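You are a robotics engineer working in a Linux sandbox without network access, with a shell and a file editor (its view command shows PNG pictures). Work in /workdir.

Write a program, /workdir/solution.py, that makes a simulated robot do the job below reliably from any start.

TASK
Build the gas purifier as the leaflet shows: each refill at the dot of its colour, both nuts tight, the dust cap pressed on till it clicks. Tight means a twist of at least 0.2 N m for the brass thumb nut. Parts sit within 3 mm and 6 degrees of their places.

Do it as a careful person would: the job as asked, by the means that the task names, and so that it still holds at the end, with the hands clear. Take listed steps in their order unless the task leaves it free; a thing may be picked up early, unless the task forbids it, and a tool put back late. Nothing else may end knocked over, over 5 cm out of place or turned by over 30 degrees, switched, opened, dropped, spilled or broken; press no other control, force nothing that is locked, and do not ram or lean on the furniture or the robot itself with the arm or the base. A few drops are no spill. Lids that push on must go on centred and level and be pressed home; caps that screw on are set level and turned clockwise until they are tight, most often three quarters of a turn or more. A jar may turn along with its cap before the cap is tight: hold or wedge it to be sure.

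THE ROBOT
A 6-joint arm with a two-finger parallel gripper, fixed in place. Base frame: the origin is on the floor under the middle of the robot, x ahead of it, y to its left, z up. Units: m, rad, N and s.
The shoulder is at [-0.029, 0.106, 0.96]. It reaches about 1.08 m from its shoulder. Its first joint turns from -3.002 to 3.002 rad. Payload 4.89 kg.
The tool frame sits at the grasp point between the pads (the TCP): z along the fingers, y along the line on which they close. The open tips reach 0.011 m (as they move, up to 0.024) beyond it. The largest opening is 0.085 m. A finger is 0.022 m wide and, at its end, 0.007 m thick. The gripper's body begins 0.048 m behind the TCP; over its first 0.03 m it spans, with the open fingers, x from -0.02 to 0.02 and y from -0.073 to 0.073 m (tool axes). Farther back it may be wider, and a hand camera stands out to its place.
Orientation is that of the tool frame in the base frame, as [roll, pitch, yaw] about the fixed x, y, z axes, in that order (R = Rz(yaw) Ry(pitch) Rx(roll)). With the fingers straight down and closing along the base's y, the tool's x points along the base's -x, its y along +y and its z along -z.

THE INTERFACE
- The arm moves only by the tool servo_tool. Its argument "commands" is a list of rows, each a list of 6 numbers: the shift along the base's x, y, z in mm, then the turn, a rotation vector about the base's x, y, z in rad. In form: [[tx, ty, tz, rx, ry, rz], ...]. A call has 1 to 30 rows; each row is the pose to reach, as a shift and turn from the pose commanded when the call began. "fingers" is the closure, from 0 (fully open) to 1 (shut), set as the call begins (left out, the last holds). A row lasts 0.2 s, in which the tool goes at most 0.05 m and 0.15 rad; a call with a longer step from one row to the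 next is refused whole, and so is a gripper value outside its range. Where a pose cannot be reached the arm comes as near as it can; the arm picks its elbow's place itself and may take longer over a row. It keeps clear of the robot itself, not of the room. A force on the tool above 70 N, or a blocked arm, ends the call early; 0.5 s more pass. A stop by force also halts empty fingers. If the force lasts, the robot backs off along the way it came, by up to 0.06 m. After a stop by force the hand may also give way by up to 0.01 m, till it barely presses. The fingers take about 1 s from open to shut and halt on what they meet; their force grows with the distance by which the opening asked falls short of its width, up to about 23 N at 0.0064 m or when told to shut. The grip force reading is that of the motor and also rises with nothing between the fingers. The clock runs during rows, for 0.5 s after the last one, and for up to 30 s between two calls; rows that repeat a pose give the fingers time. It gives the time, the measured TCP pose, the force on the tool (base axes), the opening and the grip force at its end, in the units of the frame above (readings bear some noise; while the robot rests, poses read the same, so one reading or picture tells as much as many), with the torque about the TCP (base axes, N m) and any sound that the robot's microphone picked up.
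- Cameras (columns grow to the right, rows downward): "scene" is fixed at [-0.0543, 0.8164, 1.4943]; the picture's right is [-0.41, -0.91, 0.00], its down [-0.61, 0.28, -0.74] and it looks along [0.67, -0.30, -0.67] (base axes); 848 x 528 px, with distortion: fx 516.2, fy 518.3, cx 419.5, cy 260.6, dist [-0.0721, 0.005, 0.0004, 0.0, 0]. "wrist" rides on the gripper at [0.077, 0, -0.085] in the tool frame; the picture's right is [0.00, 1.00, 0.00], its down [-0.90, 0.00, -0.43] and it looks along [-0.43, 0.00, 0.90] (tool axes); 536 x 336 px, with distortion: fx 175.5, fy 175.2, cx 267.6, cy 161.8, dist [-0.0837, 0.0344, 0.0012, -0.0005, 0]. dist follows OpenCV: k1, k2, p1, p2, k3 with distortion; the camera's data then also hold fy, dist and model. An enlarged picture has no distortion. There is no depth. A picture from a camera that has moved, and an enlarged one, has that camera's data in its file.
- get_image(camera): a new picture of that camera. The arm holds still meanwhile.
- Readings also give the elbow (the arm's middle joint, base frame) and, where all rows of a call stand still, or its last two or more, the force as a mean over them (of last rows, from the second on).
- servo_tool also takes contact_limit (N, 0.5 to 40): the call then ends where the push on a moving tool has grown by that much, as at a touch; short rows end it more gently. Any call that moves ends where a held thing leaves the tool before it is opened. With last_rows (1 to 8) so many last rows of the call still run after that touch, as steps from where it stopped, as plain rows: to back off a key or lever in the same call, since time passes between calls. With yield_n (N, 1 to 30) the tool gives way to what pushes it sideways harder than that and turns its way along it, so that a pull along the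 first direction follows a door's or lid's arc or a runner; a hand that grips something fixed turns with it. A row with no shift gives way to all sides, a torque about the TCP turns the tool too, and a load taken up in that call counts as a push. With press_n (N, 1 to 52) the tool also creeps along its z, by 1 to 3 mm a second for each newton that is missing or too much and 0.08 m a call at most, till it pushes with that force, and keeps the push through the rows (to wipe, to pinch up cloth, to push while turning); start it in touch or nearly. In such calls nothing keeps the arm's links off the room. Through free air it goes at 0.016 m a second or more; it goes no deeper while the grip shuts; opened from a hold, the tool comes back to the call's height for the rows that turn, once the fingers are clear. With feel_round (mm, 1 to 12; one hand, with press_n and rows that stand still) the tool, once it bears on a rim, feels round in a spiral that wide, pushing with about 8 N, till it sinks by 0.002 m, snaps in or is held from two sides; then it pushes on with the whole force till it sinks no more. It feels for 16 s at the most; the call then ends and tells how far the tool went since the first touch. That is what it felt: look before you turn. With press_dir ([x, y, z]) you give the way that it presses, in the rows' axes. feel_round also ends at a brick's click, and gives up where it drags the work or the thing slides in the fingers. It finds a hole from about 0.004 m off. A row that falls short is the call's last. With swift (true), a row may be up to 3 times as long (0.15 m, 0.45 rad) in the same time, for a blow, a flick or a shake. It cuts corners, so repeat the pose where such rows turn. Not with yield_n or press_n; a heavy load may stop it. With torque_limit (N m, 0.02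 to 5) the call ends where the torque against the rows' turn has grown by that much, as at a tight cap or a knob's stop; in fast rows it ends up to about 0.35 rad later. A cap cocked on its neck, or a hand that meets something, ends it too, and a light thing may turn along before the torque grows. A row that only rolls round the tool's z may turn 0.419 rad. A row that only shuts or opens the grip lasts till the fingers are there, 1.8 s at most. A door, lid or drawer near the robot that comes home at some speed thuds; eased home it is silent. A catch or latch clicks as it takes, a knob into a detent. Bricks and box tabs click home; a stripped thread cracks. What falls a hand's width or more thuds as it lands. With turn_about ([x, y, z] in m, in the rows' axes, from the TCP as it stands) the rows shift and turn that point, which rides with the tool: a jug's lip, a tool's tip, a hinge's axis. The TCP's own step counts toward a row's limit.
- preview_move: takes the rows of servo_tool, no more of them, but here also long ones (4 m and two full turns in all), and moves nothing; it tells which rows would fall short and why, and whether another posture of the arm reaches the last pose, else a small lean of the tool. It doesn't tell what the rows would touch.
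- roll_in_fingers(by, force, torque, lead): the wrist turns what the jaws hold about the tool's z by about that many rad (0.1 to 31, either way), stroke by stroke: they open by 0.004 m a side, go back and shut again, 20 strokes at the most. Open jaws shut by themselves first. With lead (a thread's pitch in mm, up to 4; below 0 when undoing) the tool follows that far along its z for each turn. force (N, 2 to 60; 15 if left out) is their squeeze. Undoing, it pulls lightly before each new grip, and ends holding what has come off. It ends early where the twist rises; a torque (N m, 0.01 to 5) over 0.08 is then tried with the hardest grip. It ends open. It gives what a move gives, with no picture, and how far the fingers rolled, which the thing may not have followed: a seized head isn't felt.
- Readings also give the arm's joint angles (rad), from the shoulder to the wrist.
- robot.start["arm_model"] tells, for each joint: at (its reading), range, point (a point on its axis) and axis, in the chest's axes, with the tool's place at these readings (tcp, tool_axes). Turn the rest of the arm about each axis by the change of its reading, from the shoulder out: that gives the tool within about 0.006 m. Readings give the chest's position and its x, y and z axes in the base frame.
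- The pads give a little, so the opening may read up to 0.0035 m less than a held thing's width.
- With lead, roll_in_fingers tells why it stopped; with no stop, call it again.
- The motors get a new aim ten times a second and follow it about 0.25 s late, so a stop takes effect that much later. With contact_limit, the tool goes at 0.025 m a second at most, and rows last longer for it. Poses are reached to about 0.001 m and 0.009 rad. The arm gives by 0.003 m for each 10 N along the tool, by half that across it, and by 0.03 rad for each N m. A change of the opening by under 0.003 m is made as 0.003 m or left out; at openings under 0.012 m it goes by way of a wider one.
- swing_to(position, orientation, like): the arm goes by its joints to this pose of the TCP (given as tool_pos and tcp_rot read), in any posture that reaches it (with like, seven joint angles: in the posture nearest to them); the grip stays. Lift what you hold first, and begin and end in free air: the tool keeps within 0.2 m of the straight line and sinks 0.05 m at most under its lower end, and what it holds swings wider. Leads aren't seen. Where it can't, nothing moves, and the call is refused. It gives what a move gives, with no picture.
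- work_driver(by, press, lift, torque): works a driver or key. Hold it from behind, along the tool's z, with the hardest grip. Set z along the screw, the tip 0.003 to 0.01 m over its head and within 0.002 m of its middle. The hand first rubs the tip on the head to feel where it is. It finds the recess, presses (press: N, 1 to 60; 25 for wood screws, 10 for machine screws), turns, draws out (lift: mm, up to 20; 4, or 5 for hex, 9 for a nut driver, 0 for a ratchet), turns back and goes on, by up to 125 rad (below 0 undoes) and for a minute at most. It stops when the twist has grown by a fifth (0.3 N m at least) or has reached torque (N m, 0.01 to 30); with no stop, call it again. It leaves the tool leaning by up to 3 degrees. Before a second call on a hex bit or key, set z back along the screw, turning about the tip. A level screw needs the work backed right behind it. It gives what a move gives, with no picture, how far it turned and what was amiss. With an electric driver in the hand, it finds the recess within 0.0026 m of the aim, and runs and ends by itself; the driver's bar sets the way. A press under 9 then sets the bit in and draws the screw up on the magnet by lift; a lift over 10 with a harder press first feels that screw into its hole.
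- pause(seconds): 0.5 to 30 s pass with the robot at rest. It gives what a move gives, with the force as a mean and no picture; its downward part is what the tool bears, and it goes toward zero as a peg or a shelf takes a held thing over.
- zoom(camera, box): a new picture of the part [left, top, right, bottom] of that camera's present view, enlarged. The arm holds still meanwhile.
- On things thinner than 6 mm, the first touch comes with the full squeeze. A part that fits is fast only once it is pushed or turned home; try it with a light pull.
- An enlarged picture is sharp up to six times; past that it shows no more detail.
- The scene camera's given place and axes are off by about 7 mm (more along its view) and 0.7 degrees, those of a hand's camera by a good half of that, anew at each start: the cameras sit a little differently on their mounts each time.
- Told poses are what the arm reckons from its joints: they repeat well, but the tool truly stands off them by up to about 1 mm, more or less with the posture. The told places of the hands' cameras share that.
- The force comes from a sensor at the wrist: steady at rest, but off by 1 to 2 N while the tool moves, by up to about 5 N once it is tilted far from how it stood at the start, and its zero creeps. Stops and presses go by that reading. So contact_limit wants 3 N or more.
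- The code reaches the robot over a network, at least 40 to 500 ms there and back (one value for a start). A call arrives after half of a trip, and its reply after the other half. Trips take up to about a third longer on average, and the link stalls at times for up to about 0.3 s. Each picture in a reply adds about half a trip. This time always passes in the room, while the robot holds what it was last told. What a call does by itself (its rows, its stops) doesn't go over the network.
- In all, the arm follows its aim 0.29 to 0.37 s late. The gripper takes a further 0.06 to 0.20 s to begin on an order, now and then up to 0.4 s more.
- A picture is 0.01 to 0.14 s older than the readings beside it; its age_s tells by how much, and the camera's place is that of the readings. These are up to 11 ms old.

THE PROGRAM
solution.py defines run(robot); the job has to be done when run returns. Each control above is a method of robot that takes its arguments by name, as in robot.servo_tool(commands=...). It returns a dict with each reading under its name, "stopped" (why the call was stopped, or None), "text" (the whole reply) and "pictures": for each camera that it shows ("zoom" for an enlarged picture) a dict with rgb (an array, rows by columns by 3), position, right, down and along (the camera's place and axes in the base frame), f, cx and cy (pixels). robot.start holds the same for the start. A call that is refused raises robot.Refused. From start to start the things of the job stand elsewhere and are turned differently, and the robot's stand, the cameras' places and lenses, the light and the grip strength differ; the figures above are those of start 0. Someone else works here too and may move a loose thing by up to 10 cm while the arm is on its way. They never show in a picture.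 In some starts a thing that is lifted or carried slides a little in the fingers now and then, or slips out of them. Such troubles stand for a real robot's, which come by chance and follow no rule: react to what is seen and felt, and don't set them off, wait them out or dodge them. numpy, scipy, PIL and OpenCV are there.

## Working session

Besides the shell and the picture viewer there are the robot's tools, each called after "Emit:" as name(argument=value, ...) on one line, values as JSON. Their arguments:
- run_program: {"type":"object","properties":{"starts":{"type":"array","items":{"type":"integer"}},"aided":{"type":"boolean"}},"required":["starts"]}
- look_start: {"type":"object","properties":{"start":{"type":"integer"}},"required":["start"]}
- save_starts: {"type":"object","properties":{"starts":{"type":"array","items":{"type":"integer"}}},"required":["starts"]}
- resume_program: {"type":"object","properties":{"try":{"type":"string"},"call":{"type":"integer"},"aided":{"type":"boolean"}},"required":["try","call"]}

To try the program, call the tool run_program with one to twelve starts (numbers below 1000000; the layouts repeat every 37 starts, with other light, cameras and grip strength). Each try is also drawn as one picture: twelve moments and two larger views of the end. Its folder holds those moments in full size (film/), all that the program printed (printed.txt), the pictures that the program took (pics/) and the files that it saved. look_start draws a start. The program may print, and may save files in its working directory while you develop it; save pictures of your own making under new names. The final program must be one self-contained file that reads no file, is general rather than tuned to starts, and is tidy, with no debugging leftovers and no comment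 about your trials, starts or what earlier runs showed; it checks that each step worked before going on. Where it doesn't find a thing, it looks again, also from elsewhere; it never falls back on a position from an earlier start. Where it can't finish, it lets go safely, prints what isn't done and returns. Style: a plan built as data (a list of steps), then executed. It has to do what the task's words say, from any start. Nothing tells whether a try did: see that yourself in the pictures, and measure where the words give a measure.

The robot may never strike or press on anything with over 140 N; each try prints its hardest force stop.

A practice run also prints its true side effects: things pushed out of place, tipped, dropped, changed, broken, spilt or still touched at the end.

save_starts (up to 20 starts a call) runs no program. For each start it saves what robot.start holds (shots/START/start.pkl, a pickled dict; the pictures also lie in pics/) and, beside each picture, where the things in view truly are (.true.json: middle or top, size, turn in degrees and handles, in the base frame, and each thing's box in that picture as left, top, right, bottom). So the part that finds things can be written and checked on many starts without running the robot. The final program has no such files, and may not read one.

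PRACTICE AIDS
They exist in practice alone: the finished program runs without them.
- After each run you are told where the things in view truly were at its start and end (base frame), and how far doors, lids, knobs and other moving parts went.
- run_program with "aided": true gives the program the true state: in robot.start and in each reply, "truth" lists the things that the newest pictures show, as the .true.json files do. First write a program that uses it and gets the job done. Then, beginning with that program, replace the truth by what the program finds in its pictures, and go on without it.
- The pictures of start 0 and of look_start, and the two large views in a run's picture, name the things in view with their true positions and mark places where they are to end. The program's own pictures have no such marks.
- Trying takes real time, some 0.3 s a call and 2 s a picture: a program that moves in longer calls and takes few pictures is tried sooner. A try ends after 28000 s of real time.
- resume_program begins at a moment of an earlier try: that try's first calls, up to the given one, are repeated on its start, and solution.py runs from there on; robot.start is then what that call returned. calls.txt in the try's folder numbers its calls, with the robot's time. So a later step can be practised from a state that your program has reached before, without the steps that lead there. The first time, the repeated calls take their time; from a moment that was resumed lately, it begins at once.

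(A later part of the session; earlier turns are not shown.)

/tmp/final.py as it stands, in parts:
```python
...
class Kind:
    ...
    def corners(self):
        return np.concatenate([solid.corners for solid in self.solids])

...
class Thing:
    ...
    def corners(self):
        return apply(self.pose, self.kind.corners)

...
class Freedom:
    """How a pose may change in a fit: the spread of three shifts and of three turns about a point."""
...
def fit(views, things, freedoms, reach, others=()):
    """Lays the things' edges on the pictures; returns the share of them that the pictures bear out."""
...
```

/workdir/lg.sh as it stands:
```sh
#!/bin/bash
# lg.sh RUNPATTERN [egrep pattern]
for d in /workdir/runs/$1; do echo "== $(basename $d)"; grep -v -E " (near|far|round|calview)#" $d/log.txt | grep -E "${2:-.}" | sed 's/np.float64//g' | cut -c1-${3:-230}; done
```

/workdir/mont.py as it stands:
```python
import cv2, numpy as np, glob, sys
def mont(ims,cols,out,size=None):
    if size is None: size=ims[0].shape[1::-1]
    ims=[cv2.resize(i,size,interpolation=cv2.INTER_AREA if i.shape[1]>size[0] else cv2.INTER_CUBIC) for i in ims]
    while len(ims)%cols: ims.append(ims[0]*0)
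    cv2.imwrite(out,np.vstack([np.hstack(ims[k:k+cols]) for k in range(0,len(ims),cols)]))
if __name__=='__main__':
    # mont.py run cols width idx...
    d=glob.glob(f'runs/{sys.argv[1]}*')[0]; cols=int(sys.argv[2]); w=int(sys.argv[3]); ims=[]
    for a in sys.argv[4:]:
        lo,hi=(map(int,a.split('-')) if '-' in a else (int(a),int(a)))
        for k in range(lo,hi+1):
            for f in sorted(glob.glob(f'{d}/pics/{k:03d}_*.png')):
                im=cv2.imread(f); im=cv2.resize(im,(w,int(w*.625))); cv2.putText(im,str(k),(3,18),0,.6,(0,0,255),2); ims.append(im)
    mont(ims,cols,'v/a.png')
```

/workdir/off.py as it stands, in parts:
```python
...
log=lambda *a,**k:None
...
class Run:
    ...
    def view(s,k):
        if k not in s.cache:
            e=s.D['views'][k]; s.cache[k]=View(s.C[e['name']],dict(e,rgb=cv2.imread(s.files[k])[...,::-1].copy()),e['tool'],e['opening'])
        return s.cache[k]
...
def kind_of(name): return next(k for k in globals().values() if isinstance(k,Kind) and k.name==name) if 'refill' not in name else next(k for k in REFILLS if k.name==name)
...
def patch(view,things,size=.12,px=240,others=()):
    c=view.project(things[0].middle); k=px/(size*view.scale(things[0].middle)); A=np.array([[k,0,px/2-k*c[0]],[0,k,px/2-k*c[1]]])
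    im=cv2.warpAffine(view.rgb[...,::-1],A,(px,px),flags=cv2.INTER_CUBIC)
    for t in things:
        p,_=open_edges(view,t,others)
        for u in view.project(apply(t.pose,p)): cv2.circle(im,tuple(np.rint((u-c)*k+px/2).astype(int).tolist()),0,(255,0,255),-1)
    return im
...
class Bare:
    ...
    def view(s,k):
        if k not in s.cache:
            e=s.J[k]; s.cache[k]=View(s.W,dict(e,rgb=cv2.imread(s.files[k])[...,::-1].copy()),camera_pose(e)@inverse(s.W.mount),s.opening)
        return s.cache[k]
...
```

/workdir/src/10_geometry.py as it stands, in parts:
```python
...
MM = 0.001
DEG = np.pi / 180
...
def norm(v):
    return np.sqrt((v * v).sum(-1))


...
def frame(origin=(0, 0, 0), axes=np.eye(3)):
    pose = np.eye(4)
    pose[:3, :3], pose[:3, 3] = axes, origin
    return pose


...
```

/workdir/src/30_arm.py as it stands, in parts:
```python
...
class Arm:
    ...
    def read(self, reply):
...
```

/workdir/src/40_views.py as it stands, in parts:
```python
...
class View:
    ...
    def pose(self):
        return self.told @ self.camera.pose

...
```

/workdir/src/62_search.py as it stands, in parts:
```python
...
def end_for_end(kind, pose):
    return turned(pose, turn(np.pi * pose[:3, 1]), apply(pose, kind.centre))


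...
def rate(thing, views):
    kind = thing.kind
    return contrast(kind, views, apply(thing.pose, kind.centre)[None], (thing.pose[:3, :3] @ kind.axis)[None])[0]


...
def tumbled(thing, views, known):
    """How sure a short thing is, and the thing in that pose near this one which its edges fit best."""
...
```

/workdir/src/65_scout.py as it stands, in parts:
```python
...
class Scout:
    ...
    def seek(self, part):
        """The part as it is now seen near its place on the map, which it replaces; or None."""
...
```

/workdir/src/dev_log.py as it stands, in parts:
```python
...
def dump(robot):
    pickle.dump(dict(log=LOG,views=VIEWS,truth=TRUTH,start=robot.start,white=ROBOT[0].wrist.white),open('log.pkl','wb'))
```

```bash
cd /workdir; ./lg.sh '057_*' 'STEP|DROP|HELD|TROUBLE|FAILED|ERROR|seek|seeds|stage|shove' 150 | cut -c1-150 | head -220
```

```text
== 057_start17
  49.9 STEP 13 sleeve head at the blue dot
  87.7 seek#22 sleeve head 1.26 [-0.14 0.01 0.62] 9.17 0.00
 100.7 HELD sleeve head call 56
 106.1 DROP sleeve head [651.34 354.35 972.81]
 135.8 seeds sleeve head []
 173.2 seek#41 sleeve head 1.10 [-0.45 0.13 -0.18] 9.37 0.00
 185.3 HELD sleeve head call 101
 188.7 DROP sleeve head [514.72 447.85 973.40]
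 253.2 seek sleeve head not found
 290.7 seek sleeve head not found
 320.6 seek sleeve head not found
 325.8 seek sleeve head not found
 358.6 seek sleeve head not found
 378.5 seek sleeve head not found
 415.0 seek sleeve head not found
 443.2 seek sleeve head not found
 465.8 seek sleeve head not found
 507.8 seeds sleeve head []
 543.7 seek sleeve head not found
 581.5 seek sleeve head not found
 596.6 seek sleeve head not found
 628.4 seek sleeve head not found
 676.0 seek sleeve head not found
 702.5 seek sleeve head not found
 717.7 seek sleeve head not found
 748.6 TROUBLE no loose sleeve head is to be seen
 820.8 seek sleeve head not found
 852.7 seek sleeve head not found
 892.9 seek sleeve head not found
 921.7 seek sleeve head not found
 923.0 seek sleeve head not found
 951.6 seeds sleeve head []
 988.5 seek sleeve head not found
1021.4 seek sleeve head not found
1043.0 seek sleeve head not found
1066.9 seek sleeve head not found
1108.1 seek sleeve head not found
1129.0 TROUBLE no loose sleeve head is to be seen
1136.6 FAILED sleeve head at the blue dot
1136.6 STEP 17 thumb nut at the blue end
1142.3 seek#210 thumb nut 1.29 [-0.36 0.31 0.44] 8.67 0.00
1151.9 HELD thumb nut call 453
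1156.7 DROP thumb nut [512.38 461.58 968.94]
1185.3 seeds thumb nut []
1185.3 seeds sleeve head []
1221.6 seek#229 thumb nut 1.04 [-1.22 -0.59 0.02] -0.55 90.31
1221.6 stage ((0.0003038761650966567), 45, [45, 45], (1.0), array([418., 409., 757.]), array([-1.73472348e-15,  0.00000000e+00,  1.71586642e+01]))
1257.5 seek#234 thumb nut 1.29 [-0.53 0.64 -0.74] 0.74 0.00
1267.0 HELD thumb nut call 516
== 057_start2
  52.3 STEP 13 sleeve head at the blue dot
  89.6 seek#22 sleeve head 1.29 [0.48 1.12 0.17] 9.17 0.00
 104.7 HELD sleeve head call 56
 110.8 DROP sleeve head [692.51 475.54 974.14]
 141.7 seeds sleeve head []
 178.0 seek#41 sleeve head 0.80 [-4.20 1.14 -7.10] -0.32 89.78
 178.0 stage ((10.543167161939683), 90, [24, 0], (1.6653345369377348e-16), array([437., 480., 776.]), array([-4.        ,  0.        , 21.35499978]))
 221.3 seek#46 sleeve head 0.87 [-1.17 -1.66 0.94] -0.49 87.83
 221.3 stage ((0.0031913223300797013), 45, [43, 45], (1.0), array([425., 472., 758.]), array([ 0.        ,  0.        , 16.35499978]))
 232.6 TROUBLE the sleeve head is not where it was seen
 303.3 seek#64 sleeve head 0.84 [-1.62 -1.97 -8.35] -0.92 87.67
 303.3 stage ((0.002157461981507018), 45, [43, 45], (1.0), array([379., 511., 758.]), array([ 0.        ,  0.        , 16.35499978]))
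 327.6 TROUBLE the sleeve head is not where it was seen
 360.6 seeds sleeve head []
 398.4 seek#82 sleeve head 0.84 [-2.43 -3.45 -9.81] -0.95 87.69
 398.4 stage ((0.00213947552985718), 45, [43, 45], (1.0), array([379., 511., 758.]), array([ 0.        ,  0.        , 16.35499978]))
 421.7 TROUBLE the sleeve head is not where it was seen
 491.9 seek#100 sleeve head 0.94 [0.56 -0.04 -10.11] -1.26 88.25
 491.9 stage ((0.0019432106203453206), 45, [43, 45], (1.0), array([379., 511., 758.]), array([ 0.        ,  0.        , 16.35499978]))
 502.3 TROUBLE the sleeve head is not where it was seen
 535.9 seeds sleeve head []
 573.0 seek#118 sleeve head 0.86 [0.57 -1.62 -10.45] -0.87 87.90
 573.0 stage ((0.002057445577313486), 45, [43, 45], (1.0), array([379., 511., 758.]), array([ 0.        ,  0.        , 16.35499978]))
 584.5 TROUBLE the sleeve head is not where it was seen
 587.7 FAILED sleeve head at the blue dot
 587.7 STEP 17 thumb nut at the blue end
 595.4 seek#122 thumb nut 1.19 [0.81 1.21 -0.07] 8.52 0.00
 605.3 HELD thumb nut call 285
 610.3 DROP thumb nut [713.05 386.01 969.98]
 642.2 seeds thumb nut []
 680.1 seek thumb nut not found
 712.3 seek thumb nut not found
 738.0 seek thumb nut not found
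 776.4 seek thumb nut not found
 789.1 seek thumb nut not found
 877.7 seek thumb nut not found
 901.6 seek thumb nut not found
 919.5 seek thumb nut not found
 936.0 seek thumb nut not found
 962.6 seek thumb nut not found
 980.3 seek thumb nut not found
 999.0 seek thumb nut not found
1023.5 seek thumb nut not found
1023.5 TROUBLE no loose thumb nut is to be seen
1067.8 seeds thumb nut []
1104.0 seek thumb nut not found
1133.9 seek thumb nut not found
1159.5 seek thumb nut not found
1178.3 seek thumb nut not found
1202.8 seek thumb nut not found
1222.2 seek thumb nut not found
1240.6 seek thumb nut not found
1266.3 seek thumb nut not found
1339.7 seek thumb nut not found
1366.2 seek thumb nut not found
1386.9 seek thumb nut not found
1405.9 seek thumb nut not found
1431.3 seek thumb nut not found
1451.1 seek thumb nut not found
1475.9 seek thumb nut not found
1513.6 seek thumb nut not found
1527.7 seek thumb nut not found
1527.7 TROUBLE no loose thumb nut is to be seen
1552.7 FAILED thumb nut at the blue end
== 057_start30
  62.7 STEP 13 sleeve head at the blue dot
  99.5 seek#22 sleeve head 1.22 [-0.12 0.54 -0.21] 9.03 0.00
 116.3 HELD sleeve head call 56
 121.1 DROP sleeve head [654.73 407.94 974.63]
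 159.7 seeds sleeve head []
 188.5 seek#41 sleeve head 0.92 [-0.76 0.34 -11.76] -11.07 29.57
 209.2 HELD sleeve head call 101
 213.1 DROP sleeve head [610.48 419.47 975.48]
 281.3 seek sleeve head not found
 326.6 seek sleeve head not found
 355.7 seek sleeve head not found
 381.1 seek sleeve head not found
 421.7 seek sleeve head not found
 442.4 seek sleeve head not found
 449.9 seek sleeve head not found
 482.4 seek sleeve head not found
 503.7 seek sleeve head not found
 506.7 seek sleeve head not found
 547.5 seeds sleeve head []
 587.4 seek sleeve head not found
 640.5 seek sleeve head not found
 691.9 seek sleeve head not found
 707.9 seek sleeve head not found
 723.5 seek sleeve head not found
 761.2 TROUBLE no loose sleeve head is to be seen
 841.3 seek sleeve head not found
 852.0 seek sleeve head not found
 900.3 seek sleeve head not found
 942.8 seek sleeve head not found
 962.7 seek sleeve head not found
 977.1 seek sleeve head not found
1003.9 seek sleeve head not found
1023.0 seek sleeve head not found
1061.4 seeds sleeve head []
1088.0 seek sleeve head not found
1098.6 seek sleeve head not found
1140.1 seek sleeve head not found
1185.1 seek#204 sleeve head 0.66 [67.12 -36.95 31.84] 26.89 110.73
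1185.1 stage ((6.4609039388888245), 55, [56, 55], (1.0), array([404., 422., 759.]), array([-8.        ,  0.        , 19.35499978]))
1209.3 TROUBLE the sleeve head is not where it was seen
1253.9 seeds sleeve head []
1281.6 seek sleeve head not found
1292.7 seek sleeve head not found
1335.3 seek sleeve head not found
1378.7 seek sleeve head not found
1392.2 seek sleeve head not found
1420.4 seek sleeve head not found
1437.8 seek sleeve head not found
1514.2 seek sleeve head not found
1553.1 seek sleeve head not found
1573.1 seek sleeve head not found
1609.6 seek sleeve head not found
1634.2 seek sleeve head not found
1671.2 seek sleeve head not found
1703.2 seek sleeve head not found
1721.6 seek sleeve head not found
1721.6 TROUBLE no loose sleeve head is to be seen
1725.2 FAILED sleeve head at the blue dot
1725.2 STEP 17 thumb nut at the blue end
1734.8 seek#294 thumb nut 1.42 [-0.58 0.74 -0.21] 8.17 0.00
1746.8 HELD thumb nut call 625
1753.5 DROP thumb nut [640.41 381.30 971.15]
1793.9 seeds thumb nut []
1793.9 seeds sleeve head []
1834.1 seek#313 thumb nut 1.22 [0.84 -0.35 -0.50] 0.33 12.37
1854.7 HELD thumb nut call 670
== 057_start8
  54.5 STEP 13 sleeve head at the blue dot
  93.2 seek#22 sleeve head 0.93 [-0.54 0.15 -0.21] 9.56 0.00
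 116.6 HELD sleeve head call 56
 122.5 DROP sleeve head [746.42 368.69 974.23]
 158.5 seeds sleeve head []
 194.4 seek#41 sleeve head 1.06 [-0.65 0.12 -5.39] 9.33 0.00
 214.6 HELD sleeve head call 101
 218.6 DROP sleeve head [687.47 387.85 974.37]
 293.6 seek#60 sleeve head 0.96 [-0.95 0.07 -11.15] 4.92 173.30
 293.6 stage ((4.830995960581618), 135, [40, 45], (1.5191027689237524e-16), array([539., 379., 776.]), array([ 4.        ,  0.        , 16.35499978]))
 308.8 TROUBLE the sleeve head is not where it was seen
 346.6 seeds sleeve head []
 385.7 seek#78 sleeve head 0.98 [-1.02 0.17 -10.41] 5.43 174.86
 385.7 stage ((4.401569376579413), 120, [55, 30], (1.6653345369377348e-16), array([475., 422., 776.]), array([ 4.        ,  0.        , 16.35499978]))
 431.5 seek#83 sleeve head 0.73 [-1.33 -2.34 4.44] -0.37 89.94
 431.5 stage ((0.0020256280984280654), 45, [45, 45], (1.0), array([441., 423., 758.]), array([ 0.        ,  0.        , 16.35499978]))
 456.9 TROUBLE the sleeve head is not where it was seen
 531.7 seek#101 sleeve head 0.78 [0.27 -1.19 -5.34] -0.76 87.46
 531.7 stage ((0.0030991729011377754), 45, [42, 45], (1.0), array([343., 481., 758.]), array([ 0.        ,  0.        , 16.35499978]))
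 576.4 seek#106 sleeve head 0.87 [0.70 0.80 2.80] 0.70 2.92
 596.3 HELD sleeve head call 260
 599.7 DROP sleeve head [465.41 494.13 973.56]
 636.0 seeds sleeve head [0.47]
 673.4 seek#125 sleeve head 0.73 [-3.40 -3.49 3.68] -0.34 89.83
 673.4 stage ((2.227719219268598), 45, [45, 45], (1.0), array([441., 423., 758.]), array([-4.        ,  0.        , 16.35499978]))
 697.5 TROUBLE the sleeve head is not where it was seen
 733.4 seeds sleeve head [0.46]
 770.8 seek#143 sleeve head 0.74 [-3.48 -3.36 3.80] -0.22 89.80
 770.8 stage ((2.2652047809245883), 45, [45, 45], (1.0), array([441., 423., 758.]), array([-4.        ,  0.        , 16.35499978]))
 791.9 TROUBLE the sleeve head is not where it was seen
 867.3 seek sleeve head not found
 904.4 seek sleeve head not found
 929.8 seek sleeve head not found
 956.0 seek sleeve head not found
 994.4 seek sleeve head not found
1014.5 seek sleeve head not found
1020.4 seek sleeve head not found
```

```bash
cd /workdir; ./lg.sh '057_start[28]' 'hover|TROUBLE|HELD|FAILED|DROP' 110 | cut -c1-110; sed -n '/1020.4/,$p' runs/057_start8/log.txt | egrep 'seek|seeds|spot|TROUB|HELD|DROP|tumbled' | cut -c1-130 | head -70; cat show.py
```

```text
== 057_start2
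  96.2 hover#24 0.93 0.86 [1.17 -0.95 -0.36]
 104.7 HELD sleeve head call 56
 110.8 DROP sleeve head [692.51 475.54 974.14]
 196.9 hover#43 0.63 0.17 [0.84 0.14 -0.12]
 232.6 hover#48 0.95 0.07 [2.14 1.46 0.11]
 232.6 TROUBLE the sleeve head is not where it was seen
 327.6 hover#66 0.95 0.08 [2.38 1.39 0.18]
 327.6 TROUBLE the sleeve head is not where it was seen
 421.7 hover#84 0.96 0.07 [2.42 1.47 0.28]
 421.7 TROUBLE the sleeve head is not where it was seen
 502.3 hover#102 0.73 0.01 [3.23 1.94 0.02]
 502.3 TROUBLE the sleeve head is not where it was seen
 584.5 hover#120 0.94 0.07 [2.64 1.53 0.36]
 584.5 TROUBLE the sleeve head is not where it was seen
 587.7 FAILED sleeve head at the blue dot
 598.2 hover#124 0.97 0.96 [1.07 -0.07 0.01]
 605.3 HELD thumb nut call 285
 610.3 DROP thumb nut [713.05 386.01 969.98]
1023.5 TROUBLE no loose thumb nut is to be seen
1527.7 TROUBLE no loose thumb nut is to be seen
1552.7 FAILED thumb nut at the blue end
== 057_start8
 108.7 hover#24 0.91 0.86 [0.32 0.11 -0.25]
 116.6 HELD sleeve head call 56
 122.5 DROP sleeve head [746.42 368.69 974.23]
 206.6 hover#43 0.89 0.81 [0.27 0.63 -0.39]
 214.6 HELD sleeve head call 101
 218.6 DROP sleeve head [687.47 387.85 974.37]
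 308.8 hover#62 0.78 0.03 [0.46 1.06 0.21]
 308.8 TROUBLE the sleeve head is not where it was seen
 403.5 hover#80 0.79 0.41 [3.59 0.97 0.14]
 456.9 hover#85 0.82 0.00 [2.06 0.60 -0.39]
 456.9 TROUBLE the sleeve head is not where it was seen
 549.0 hover#103 0.83 0.13 [1.66 0.83 -0.11]
 588.0 hover#108 0.69 0.57 [-0.10 0.22 -0.02]
 596.3 HELD sleeve head call 260
 599.7 DROP sleeve head [465.41 494.13 973.56]
 697.5 hover#127 0.52 -0.08 [0.47 0.91 0.04]
 697.5 TROUBLE the sleeve head is not where it was seen
 791.9 hover#145 0.49 -0.06 [0.35 0.78 0.00]
 791.9 TROUBLE the sleeve head is not where it was seen
1122.5 hover#205 0.52 -0.10 [0.55 0.72 0.16]
1122.5 TROUBLE the sleeve head is not where it was seen
1418.9 hover#263 0.51 -0.07 [0.33 0.85 -0.08]
1418.9 TROUBLE the sleeve head is not where it was seen
1518.4 hover#281 0.50 -0.08 [0.33 0.58 -0.15]
1518.4 TROUBLE the sleeve head is not where it was seen
1521.6 FAILED sleeve head at the blue dot
1532.6 hover#285 0.85 1.00 [0.10 -0.16 -0.03]
1540.3 HELD thumb nut call 637
1546.4 DROP thumb nut [642.24 401.59 969.92]
1637.1 hover#304 0.87 1.00 [0.19 -0.08 -0.07]
1675.5 hover#309 0.94 0.98 [-0.36 -0.38 0.13]
1707.0 hover#314 0.91 0.99 [0.68 -0.36 0.05]
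1714.7 HELD thumb nut call 718
1020.4 spot sleeve head []
1020.4 tumbled 0.39 [315.45 1024.92 771.38]
1020.4 tumbled -0.03 [307.22 1067.05 783.83]
1020.4 seek sleeve head not found
1065.5 spot clamp bar [(np.float64(1.67), array([704., 223., 771.]), 1)]
1065.5 spot seal ring [(np.float64(1.87), array([250., 688., 769.]), 0), (np.float64(1.82), array([307., 640., 769.]), 0), (np.flo
1065.5 spot dust cap [(np.float64(1.53), array([748., 249., 766.]), 161)]
1065.5 spot thumb nut [(np.float64(1.86), array([576., 278., 758.]), 0), (np.float64(1.86), array([795., 209., 765.]), 0)]
1065.5 spot frit [(np.float64(1.69), array([409., 644., 768.]), 0), (np.float64(1.68), array([295., 741., 769.]), 0), (np.float64(
1065.5 spot blue refill [(np.float64(1.54), array([476., 771., 796.]), 0)]
1065.5 spot green refill [(np.float64(1.16), array([304., 885., 766.]), 90)]
1065.5 spot black refill [(np.float64(1.13), array([434., 855., 787.]), 29)]
1065.5 spot sleeve head []
1065.5 spot sleeve [(np.float64(1.03), array([774., 527., 803.]), 0), (np.float64(1.0), array([906., 440., 803.]), 0), (np.float64
1065.5 seeds sleeve head [0.47]
1102.6 spot sleeve head [(np.float64(0.77), array([480., 524., 804.]), 90)]
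1102.6 tumbled 0.49 [480.77 521.79 805.95]
1102.6 tumbled 0.72 [463.56 500.42 767.66]
1102.6 seek#203 sleeve head 0.72 [-3.59 -3.31 3.64] -0.39 89.70
1122.5 TROUBLE the sleeve head is not where it was seen
1159.3 spot clamp bar [(np.float64(1.63), array([704., 223., 771.]), 1)]
1159.3 spot seal ring [(np.float64(1.9), array([250., 688., 768.]), 0), (np.float64(1.81), array([307., 640., 769.]), 0), (np.floa
1159.3 spot dust cap [(np.float64(1.43), array([748., 249., 766.]), 90)]
1159.3 spot thumb nut [(np.float64(1.75), array([795., 208., 765.]), 0), (np.float64(1.73), array([576., 278., 757.]), 0)]
1159.3 spot frit [(np.float64(1.71), array([295., 741., 769.]), 0), (np.float64(1.67), array([352., 693., 768.]), 0), (np.float64(
1159.3 spot blue refill [(np.float64(1.53), array([476., 772., 794.]), 0)]
1159.3 spot green refill [(np.float64(1.15), array([304., 884., 768.]), 90)]
1159.3 spot black refill [(np.float64(1.26), array([434., 856., 785.]), 35)]
1159.3 spot sleeve head [(np.float64(0.78), array([ 514., 1060.,  801.]), 0)]
1159.3 spot sleeve [(np.float64(1.13), array([906., 440., 803.]), 0), (np.float64(1.07), array([723., 590., 802.]), 0), (np.float6
1191.5 seek sleeve head not found
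1199.1 spot sleeve head []
1199.1 tumbled 0.45 [331.08 1018.69 766.55]
1199.1 tumbled 0.44 [338.55 1036.75 755.53]
1199.1 tumbled 0.34 [275.95 984.04 798.02]
1199.1 seek sleeve head not found
1224.7 spot sleeve head []
1231.5 spot sleeve head []
1231.5 tumbled 0.46 [334.14 1042.12 755.24]
1231.5 tumbled 0.47 [334.24 1042.23 755.01]
1231.5 tumbled 0.27 [276.32 1003.78 799.50]
1231.5 seek sleeve head not found
1257.4 spot sleeve head []
1257.4 tumbled 0.13 [299.26 1000.08 757.55]
1257.4 tumbled 0.31 [294.99 1020.37 788.40]
1257.4 tumbled 0.32 [255.29 1004.47 759.16]
1257.4 seek sleeve head not found
1281.9 spot sleeve head []
1281.9 tumbled 0.31 [304.72 1011.94 783.35]
1281.9 tumbled 0.39 [315.67 1029.05 767.34]
1281.9 tumbled 0.34 [265.81 992.65 790.43]
1281.9 seek sleeve head not found
1306.8 spot sleeve head []
1315.4 spot sleeve head []
1315.4 tumbled 0.32 [319.68 1027.07 774.12]
1315.4 tumbled 0.32 [310.73 1041.44 777.47]
1315.4 seek sleeve head not found
1329.4 seek sleeve head not found
1331.4 seek sleeve head not found
1364.6 spot clamp bar [(np.float64(1.65), array([704., 223., 771.]), 1)]
1364.6 spot seal ring [(np.float64(1.83), array([307., 639., 769.]), 0), (np.float64(1.82), array([250., 688., 768.]), 0), (np.flo
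1364.6 spot dust cap [(np.float64(1.45), array([748., 249., 765.]), 160)]
1364.6 spot thumb nut [(np.float64(1.86), array([576., 278., 758.]), 0), (np.float64(1.84), array([796., 209., 765.]), 0)]
1364.6 spot frit [(np.float64(1.68), array([295., 741., 769.]), 0), (np.float64(1.68), array([352., 693., 769.]), 0), (np.float64(
1364.6 spot blue refill [(np.float64(1.58), array([476., 772., 794.]), 0)]
1364.6 spot green refill [(np.float64(1.42), array([306., 887., 761.]), 90)]
1364.6 spot black refill [(np.float64(1.24), array([434., 856., 785.]), 34)]
1364.6 spot sleeve head []
1364.6 spot sleeve [(np.float64(1.12), array([774., 527., 803.]), 0), (np.float64(1.05), array([906., 440., 803.]), 0), (np.float6
1364.6 seeds sleeve head [0.47]
# show.py RUNPATTERN tag[,tag] [from] [to] [cols] : overlays of logged fits
exec(open('/workdir/off.py').read())
ims=[]; tags=sys.argv[2].split(','); lo=int(sys.argv[3]) if len(sys.argv)>3 else 0; hi=int(sys.argv[4]) if len(sys.argv)>4 else 9999; cols=int(sys.argv[5]) if len(sys.argv)>5 else 4
for d in sorted(glob.glob('/workdir/runs/'+sys.argv[1])):
    R=Run(d)
    for e in R.log:
        if e['tag'] in tags and lo<=e['view']<=hi:
            v=R.view(e['view']); T=[Thing(kind_of(n),p) for n,p in e['things']]
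            im=draw(v,T,1); im=cv2.resize(im,(1920//cols,1200//cols),interpolation=cv2.INTER_AREA) if im.shape[1]!=1920//cols else im
            cv2.putText(im,'%d %s#%d'%(R.n,e['tag'],e['view']),(3,18),0,.6,(0,0,255),2); ims.append(im)
mont(ims,cols,'/workdir/v/a.png'); print(len(ims))
```

```bash
cd /workdir; cat > v/t.py <<'EOF'
exec(open('/workdir/off.py').read())
ims=[]
for d,ks in ('057_start2',(43,48,102)),('057_start8',(62,85,127)),('057_start30',None):
    R=Run(d)
    for e in R.log:
        if e['tag']=='hover' and (ks is None and e['view']>30 or ks and e['view'] in ks):
            v=R.view(e['view']); T=[Thing(kind_of(n),p) for n,p in e['things']]
            im=patch(v,T,.075,440); cv2.putText(im,'%d #%d'%(R.n,e['view']),(3,18),0,.6,(0,0,255),2); ims.append(im)
mont(ims[:8],4,'v/a.png')
EOF
timeout 200 python3 v/t.py; egrep 'hover|DROP' runs/057_start30/log.txt; sed -n '/^ *1[0-9][0-9]\.[0-9] spot sleeve head/,/HELD/p' runs/057_start30/log.txt | cut -c1-150 | head -30; grep -B8 'seek#204' runs/057_start30/log.txt | cut -c1-150
```

```text
 106.8 hover#24 0.87 0.85 [0.37 -0.03 -0.18]
 121.1 DROP sleeve head [654.73 407.94 974.63]
 199.6 hover#43 0.37 0.39 [-0.97 -0.30 0.01]
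 213.1 DROP sleeve head [610.48 419.47 975.48]
1209.3 hover#206 0.28 0.14 [-0.62 -0.07 -0.16]
1738.3 hover#296 0.97 0.96 [-0.03 0.40 0.05]
1753.5 DROP thumb nut [640.41 381.30 971.15]
1846.3 hover#315 0.87 1.00 [0.17 -0.07 -0.04]
 159.7 spot sleeve head [(np.float64(1.33), array([626., 379., 770.]), 0)]
 159.7 spot sleeve [(np.float64(1.11), array([980., 193., 811.]), 0), (np.float64(1.1), array([857., 465., 802.]), 0), (np.float64(1.06), array([801.,
 159.7 seeds sleeve head []
 183.5 round#40 
 186.0 round#41 
 188.5 round#42 
 188.5 spot sleeve head [(np.float64(0.96), array([627., 380., 765.]), 0)]
 188.5 ends -33.66 -31.66
 188.5 tumbled 0.92 [625.56 379.56 758.50]
 188.5 seek#41 sleeve head 0.92 [-0.76 0.34 -11.76] -11.07 29.57
 188.5 carry 0.73 5 -140
 199.6 hover#43 0.37 0.39 [-0.97 -0.30 0.01]
 203.7 down 0.00
 205.9 grip 35.50 20.70 [0.40 0.70 0.70]
 209.2 load#44 0.32 [0.32 0.20 0.14 0.24 0.16 0.24 0.18 0.08 0.12] [-0.30 0.13 -0.04] [-0.01 -0.05 -0.00] 35.50
 209.2 HELD sleeve head call 101
1185.1 round#205 
1185.1 spot sleeve head [(np.float64(0.75), array([552., 491., 796.]), 69)]
1185.1 ends -19.34 19.86
1185.1 tumbled 0.66 [551.68 490.50 796.45]
1185.1 ends -39.56 -25.09
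1185.1 tumbled -0.10 [487.35 508.04 739.60]
1185.1 ends -22.62 -52.93
1185.1 tumbled 0.03 [489.41 508.50 777.43]
1185.1 seek#204 sleeve head 0.66 [67.12 -36.95 31.84] 26.89 110.73
```

View /workdir/v/a.png

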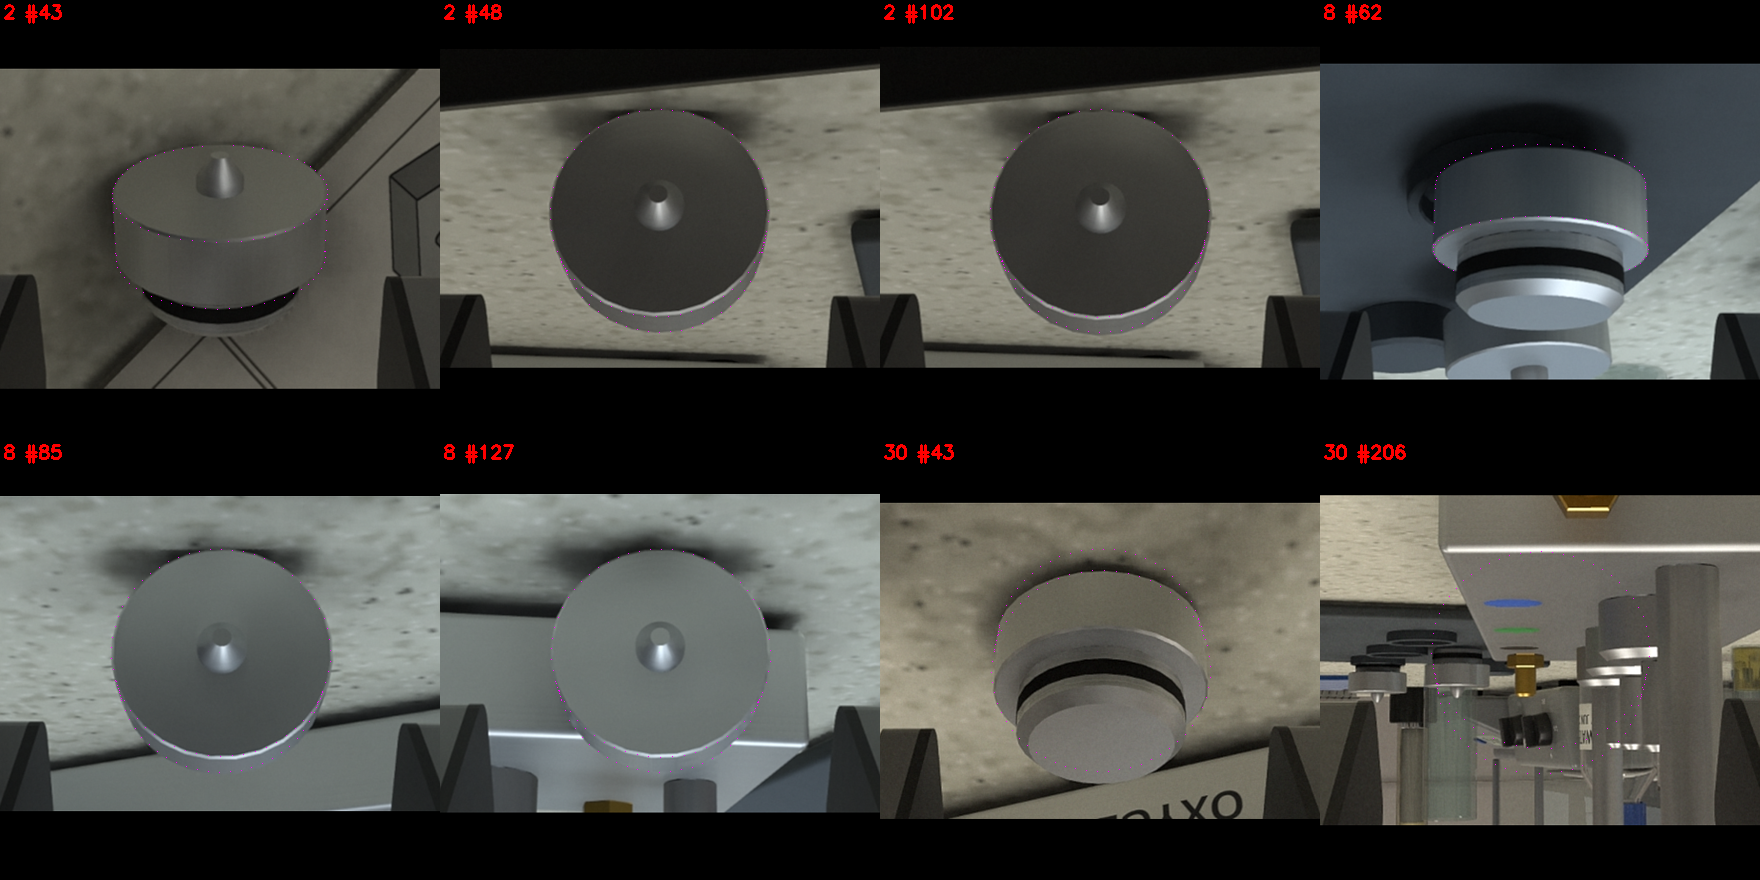

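```bash
cd /workdir; cat > v/t2.py <<'EOF'
exec(open('/workdir/off.py').read())
import re
cases=[]
for d in sorted(glob.glob('runs/057_*')):
    L=open(d+'/log.txt').read().split('\n'); last=[]; seen=[]
    for l in L:
        m=re.match(r'\s*\S+ round#(\d+)',l)
        if m: last=(last+[int(m.group(1))])[-3:]; tum=[]
        m=re.match(r'\s*\S+ tumbled (\S+) \[(.*)\]',l)
        if m: tum.append((float(m.group(1)),np.array(m.group(2).split(),float)*MM))
        m=re.match(r'\s*\S+ seek(#\d+)? (sleeve head|thumb nut) (\S+)',l)
        if m and tum and last==list(range(last[0],last[0]+3)):
            s,p=max(tum,key=lambda t:t[0])
            if m.group(1) and s<1.2 or not m.group(1) and s>.42: cases.append((d,m.group(2),last,s,p,bool(m.group(1))))
print(len(cases)); R=None; out=[]
for j,(d,n,vs,s0,p,ok) in enumerate(cases):
    if j%2!=int(sys.argv[1]): continue
    if R is None or not R.d.endswith(d): R=Run('/workdir/'+d)
    k=kind_of(n); views=[R.view(v) for v in vs]; R.cache={}; e=[e for e in R.log if e['view']==vs[0]][0]
    known=[Thing(kind_of(a),b) for a,b in e['all']]; known=[t for t in known if not (t.kind is k and norm(t.middle-p)<30*MM)]
    s,B=tumbled(Thing(k,frame(p-k.middle)),views,known); top=R.base.pose[2,3]-MM
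    def share(K,pose):
        T=Thing(K,pose); return fit(views,[T],[Freedom(T,(.3*MM,)*3+(.01,.01,0),T.middle,turn_axes=pose[:3,:3])],1*MM,known)
    M=replace(k,marks=k.telltales); O=replace(k,drawn=[],marks=k.telltales); ov=end_for_end(k,B.pose)
    print(d[9:],vs[0],n[:6],'TRUE ' if ok else 'false',f'{s0:.2f} {s:.2f} share {share(k,B.pose):.2f} tint {rate(B,views):.2f} marked {share(M,B.pose):.2f} tell {share(O,B.pose):.2f}/{share(O,ov):.2f} tilt {np.arccos(B.pose[2,2])/DEG:.0f} low {(B.corners[:,2].min()-top)/MM:.0f}/{(Thing(k,ov).corners[:,2].min()-top)/MM:.0f}',np.round(B.middle/MM),flush=True)
    out.append((d,n,vs,B.pose,ok))
pickle.dump(out,open('v/heads%s.pkl'%sys.argv[1],'wb'))
EOF
(timeout 400 python3 v/t2.py 0 > /tmp/o1 2>&1 &  timeout 400 python3 v/t2.py 1 > /tmp/o2 2>&1; wait); cat /tmp/o1 /tmp/o2 | sort -k4,5
```

```text
58
58
start8 301 thumb  TRUE  1.02 1.01 share 0.66 tint 0.86 marked 0.63 tell 0.62/0.18 tilt 90 low -0/-0 [628. 342. 763.]
start8 306 thumb  TRUE  1.02 1.02 share 0.68 tint 0.75 marked 0.66 tell 0.61/0.14 tilt 90 low 0/0 [518. 304. 764.]
start8 311 thumb  TRUE  1.03 1.03 share 0.64 tint 0.97 marked 0.64 tell 0.00/0.00 tilt 0 low 1/5 [516. 301. 758.]
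start17 228 thumb  TRUE  1.04 1.01 share 0.59 tint 0.77 marked 0.54 tell 0.69/0.08 tilt 91 low -1/-1 [470. 427. 762.]
start2 121 thumb  TRUE  1.19 1.19 share 0.73 tint 0.99 marked 0.73 tell 0.00/0.00 tilt 0 low 9/13 [760. 315. 765.]
start2 275 thumb  false 0.45 0.61 share 0.49 tint 0.27 marked 0.45 tell 0.45/0.17 tilt 59 low 35/35 [750. 679. 798.]
start2 240 thumb  false 0.47 -0.04 share 0.35 tint -0.01 marked 0.32 tell 0.27/0.14 tilt 118 low 11/11 [743. 688. 776.]
start2 281 thumb  false 0.51 0.60 share 0.49 tint 0.22 marked 0.37 tell 0.48/0.28 tilt 58 low 30/30 [750. 685. 792.]
start2 193 thumb  false 0.52 0.55 share 0.41 tint 0.30 marked 0.35 tell 0.25/0.34 tilt 63 low 26/26 [693. 763. 789.]
start2 187 thumb  false 0.54 0.49 share 0.38 tint 0.24 marked 0.39 tell 0.47/0.29 tilt 58 low 33/33 [750. 681. 796.]
start2 184 thumb  false 0.55 0.61 share 0.50 tint 0.24 marked 0.40 tell 0.34/0.30 tilt 63 low 23/23 [696. 761. 787.]
start2 290 thumb  false 0.57 0.67 share 0.56 tint 0.24 marked 0.52 tell 0.56/0.27 tilt 59 low 31/31 [750. 682. 794.]
start2 181 thumb  false 0.58 0.55 share 0.41 tint 0.26 marked 0.44 tell 0.53/0.35 tilt 119 low 33/33 [749. 679. 798.]
start2 175 thumb  false 0.59 0.59 share 0.27 tint 0.30 marked 0.25 tell 0.31/0.21 tilt 120 low 26/26 [696. 765. 791.]
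start2 243 thumb  false 0.59 0.58 share 0.43 tint 0.28 marked 0.45 tell 0.47/0.30 tilt 63 low 29/29 [693. 760. 792.]
start2 269 thumb  false 0.61 0.60 share 0.47 tint 0.25 marked 0.47 tell 0.47/0.30 tilt 60 low 32/32 [691. 759. 795.]
start2 234 thumb  false 0.62 0.61 share 0.48 tint 0.25 marked 0.43 tell 0.51/0.28 tilt 58 low 32/32 [750. 682. 795.]
start2 278 thumb  false 0.63 0.63 share 0.51 tint 0.28 marked 0.50 tell 0.48/0.30 tilt 63 low 27/27 [693. 763. 790.]
start2 287 thumb  false 0.63 0.59 share 0.45 tint 0.27 marked 0.45 tell 0.45/0.30 tilt 63 low 27/27 [693. 762. 790.]
start2 222 thumb  false 0.64 0.61 share 0.49 tint 0.24 marked 0.50 tell 0.52/0.30 tilt 60 low 32/32 [691. 760. 795.]
start2 231 thumb  false 0.64 0.64 share 0.50 tint 0.26 marked 0.48 tell 0.46/0.30 tilt 63 low 30/30 [691. 761. 793.]
start30 203 sleeve TRUE  0.66 0.25 share 0.21 tint 0.05 marked 0.17 tell 0.10/0.16 tilt 39 low 18/22 [548. 485. 788.]
start8 202 sleeve TRUE  0.72 0.72 share 0.52 tint 0.40 marked 0.51 tell 0.49/0.23 tilt 90 low -0/-0 [464. 500. 768.]
start8 278 sleeve TRUE  0.72 0.72 share 0.52 tint 0.40 marked 0.51 tell 0.47/0.25 tilt 90 low -0/-0 [464. 500. 768.]
start8 124 sleeve TRUE  0.73 0.74 share 0.54 tint 0.39 marked 0.52 tell 0.49/0.24 tilt 90 low -0/-0 [464. 500. 768.]
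start8 260 sleeve TRUE  0.73 0.73 share 0.54 tint 0.39 marked 0.51 tell 0.48/0.24 tilt 90 low -0/-0 [464. 500. 768.]
start8 82 sleeve TRUE  0.73 0.73 share 0.51 tint 0.45 marked 0.49 tell 0.51/0.03 tilt 90 low -0/-0 [461. 413. 768.]
start8 142 sleeve TRUE  0.74 0.74 share 0.54 tint 0.41 marked 0.52 tell 0.48/0.24 tilt 90 low -0/-0 [464. 500. 768.]
start8 100 sleeve TRUE  0.78 0.78 share 0.48 tint 0.43 marked 0.50 tell 0.57/0.24 tilt 87 low -1/-1 [460. 413. 768.]
start2 40 sleeve TRUE  0.80 0.81 share 0.57 tint 0.46 marked 0.63 tell 0.70/0.03 tilt 90 low -0/-0 [631. 772. 768.]
start2 63 sleeve TRUE  0.84 0.84 share 0.57 tint 0.48 marked 0.50 tell 0.53/0.25 tilt 88 low -1/-1 [424. 470. 767.]
start2 81 sleeve TRUE  0.84 0.82 share 0.54 tint 0.48 marked 0.56 tell 0.59/0.26 tilt 88 low -1/-1 [424. 470. 767.]
start2 117 sleeve TRUE  0.86 0.88 share 0.55 tint 0.49 marked 0.55 tell 0.57/0.26 tilt 88 low -1/-1 [424. 470. 767.]
start2 45 sleeve TRUE  0.87 0.87 share 0.57 tint 0.46 marked 0.52 tell 0.52/0.24 tilt 88 low -0/-0 [424. 470. 768.]
start8 105 sleeve TRUE  0.87 0.88 share 0.57 tint 0.85 marked 0.54 tell 0.65/0.00 tilt 3 low 1/1 [344. 482. 765.]
start30 40 sleeve TRUE  0.92 0.86 share 0.58 tint 0.69 marked 0.41 tell 0.10/0.01 tilt 152 low -6/-11 [625. 379. 758.]
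start8 21 sleeve TRUE  0.93 0.93 share 0.57 tint 0.79 marked 0.53 tell 0.40/0.00 tilt 0 low 10/10 [788. 307. 774.]
start2 99 sleeve TRUE  0.94 0.94 share 0.59 tint 0.45 marked 0.65 tell 0.74/0.27 tilt 88 low -1/-1 [424. 470. 767.]
start8 59 sleeve TRUE  0.96 0.97 share 0.63 tint 0.69 marked 0.59 tell 0.45/0.10 tilt 174 low 5/4 [727. 357. 769.]
start8 77 sleeve TRUE  0.98 0.98 share 0.66 tint 0.68 marked 0.56 tell 0.43/0.07 tilt 175 low 5/4 [727. 357. 770.]
start8 40 sleeve TRUE  1.06 1.06 share 0.66 tint 0.78 marked 0.60 tell 0.45/0.00 tilt 0 low 9/9 [722. 278. 773.]
start17 40 sleeve TRUE  1.10 1.10 share 0.69 tint 0.84 marked 0.63 tell 0.53/0.00 tilt 0 low 9/9 [622. 276. 772.]
start17 59 sleeve false 0.43 0.37 share 0.39 tint 0.07 marked 0.34 tell 0.25/0.04 tilt 113 low -2/-2 [279. 981. 766.]
start17 75 sleeve false 0.43 0.46 share 0.41 tint 0.10 marked 0.36 tell 0.27/0.05 tilt 89 low -14/-14 [310. 997. 753.]
start30 71 sleeve false 0.43 0.41 share 0.27 tint 0.29 marked 0.28 tell 0.28/0.01 tilt 101 low 8/8 [410. 948. 777.]
start8 178 sleeve false 0.44 0.46 share 0.36 tint 0.20 marked 0.31 tell 0.24/0.08 tilt 122 low -31/-32 [ 335. 1035.  738.]
start8 222 sleeve false 0.45 0.43 share 0.34 tint 0.18 marked 0.30 tell 0.23/0.08 tilt 92 low -2/-2 [ 331. 1019.  767.]
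start17 65 sleeve false 0.46 0.41 share 0.35 tint 0.11 marked 0.25 tell 0.27/0.09 tilt 62 low 19/19 [258. 960. 787.]
start17 157 sleeve false 0.47 0.48 share 0.33 tint 0.30 marked 0.30 tell 0.25/0.03 tilt 81 low 15/15 [568. 506. 782.]
start30 262 sleeve false 0.47 0.45 share 0.29 tint 0.47 marked 0.24 tell 0.28/0.04 tilt 66 low 14/14 [764. 378. 783.]
start8 228 sleeve false 0.47 0.42 share 0.40 tint 0.08 marked 0.33 tell 0.24/0.04 tilt 89 low -10/-10 [ 343. 1031.  758.]
start17 69 sleeve false 0.48 0.43 share 0.35 tint 0.17 marked 0.33 tell 0.31/0.05 tilt 106 low -0/-0 [300. 978. 768.]
start17 87 sleeve false 0.52 0.46 share 0.36 tint 0.16 marked 0.35 tell 0.32/0.22 tilt 119 low 0/-0 [807. 622. 768.]
start30 68 sleeve false 0.52 0.46 share 0.35 tint 0.21 marked 0.36 tell 0.38/0.22 tilt 50 low 4/7 [942. 579. 775.]
start17 81 sleeve false 0.53 0.49 share 0.43 tint 0.14 marked 0.38 tell 0.36/0.15 tilt 121 low -1/-1 [807. 623. 767.]
start30 59 sleeve false 0.54 0.52 share 0.44 tint 0.20 marked 0.43 tell 0.45/0.21 tilt 50 low -2/0 [928. 602. 768.]
start17 90 sleeve false 0.57 0.54 share 0.47 tint 0.13 marked 0.41 tell 0.31/0.10 tilt 57 low -5/-4 [823. 638. 764.]
start30 65 sleeve false 0.60 0.59 share 0.48 tint 0.20 marked 0.46 tell 0.44/0.23 tilt 51 low -1/1 [926. 602. 769.]
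```

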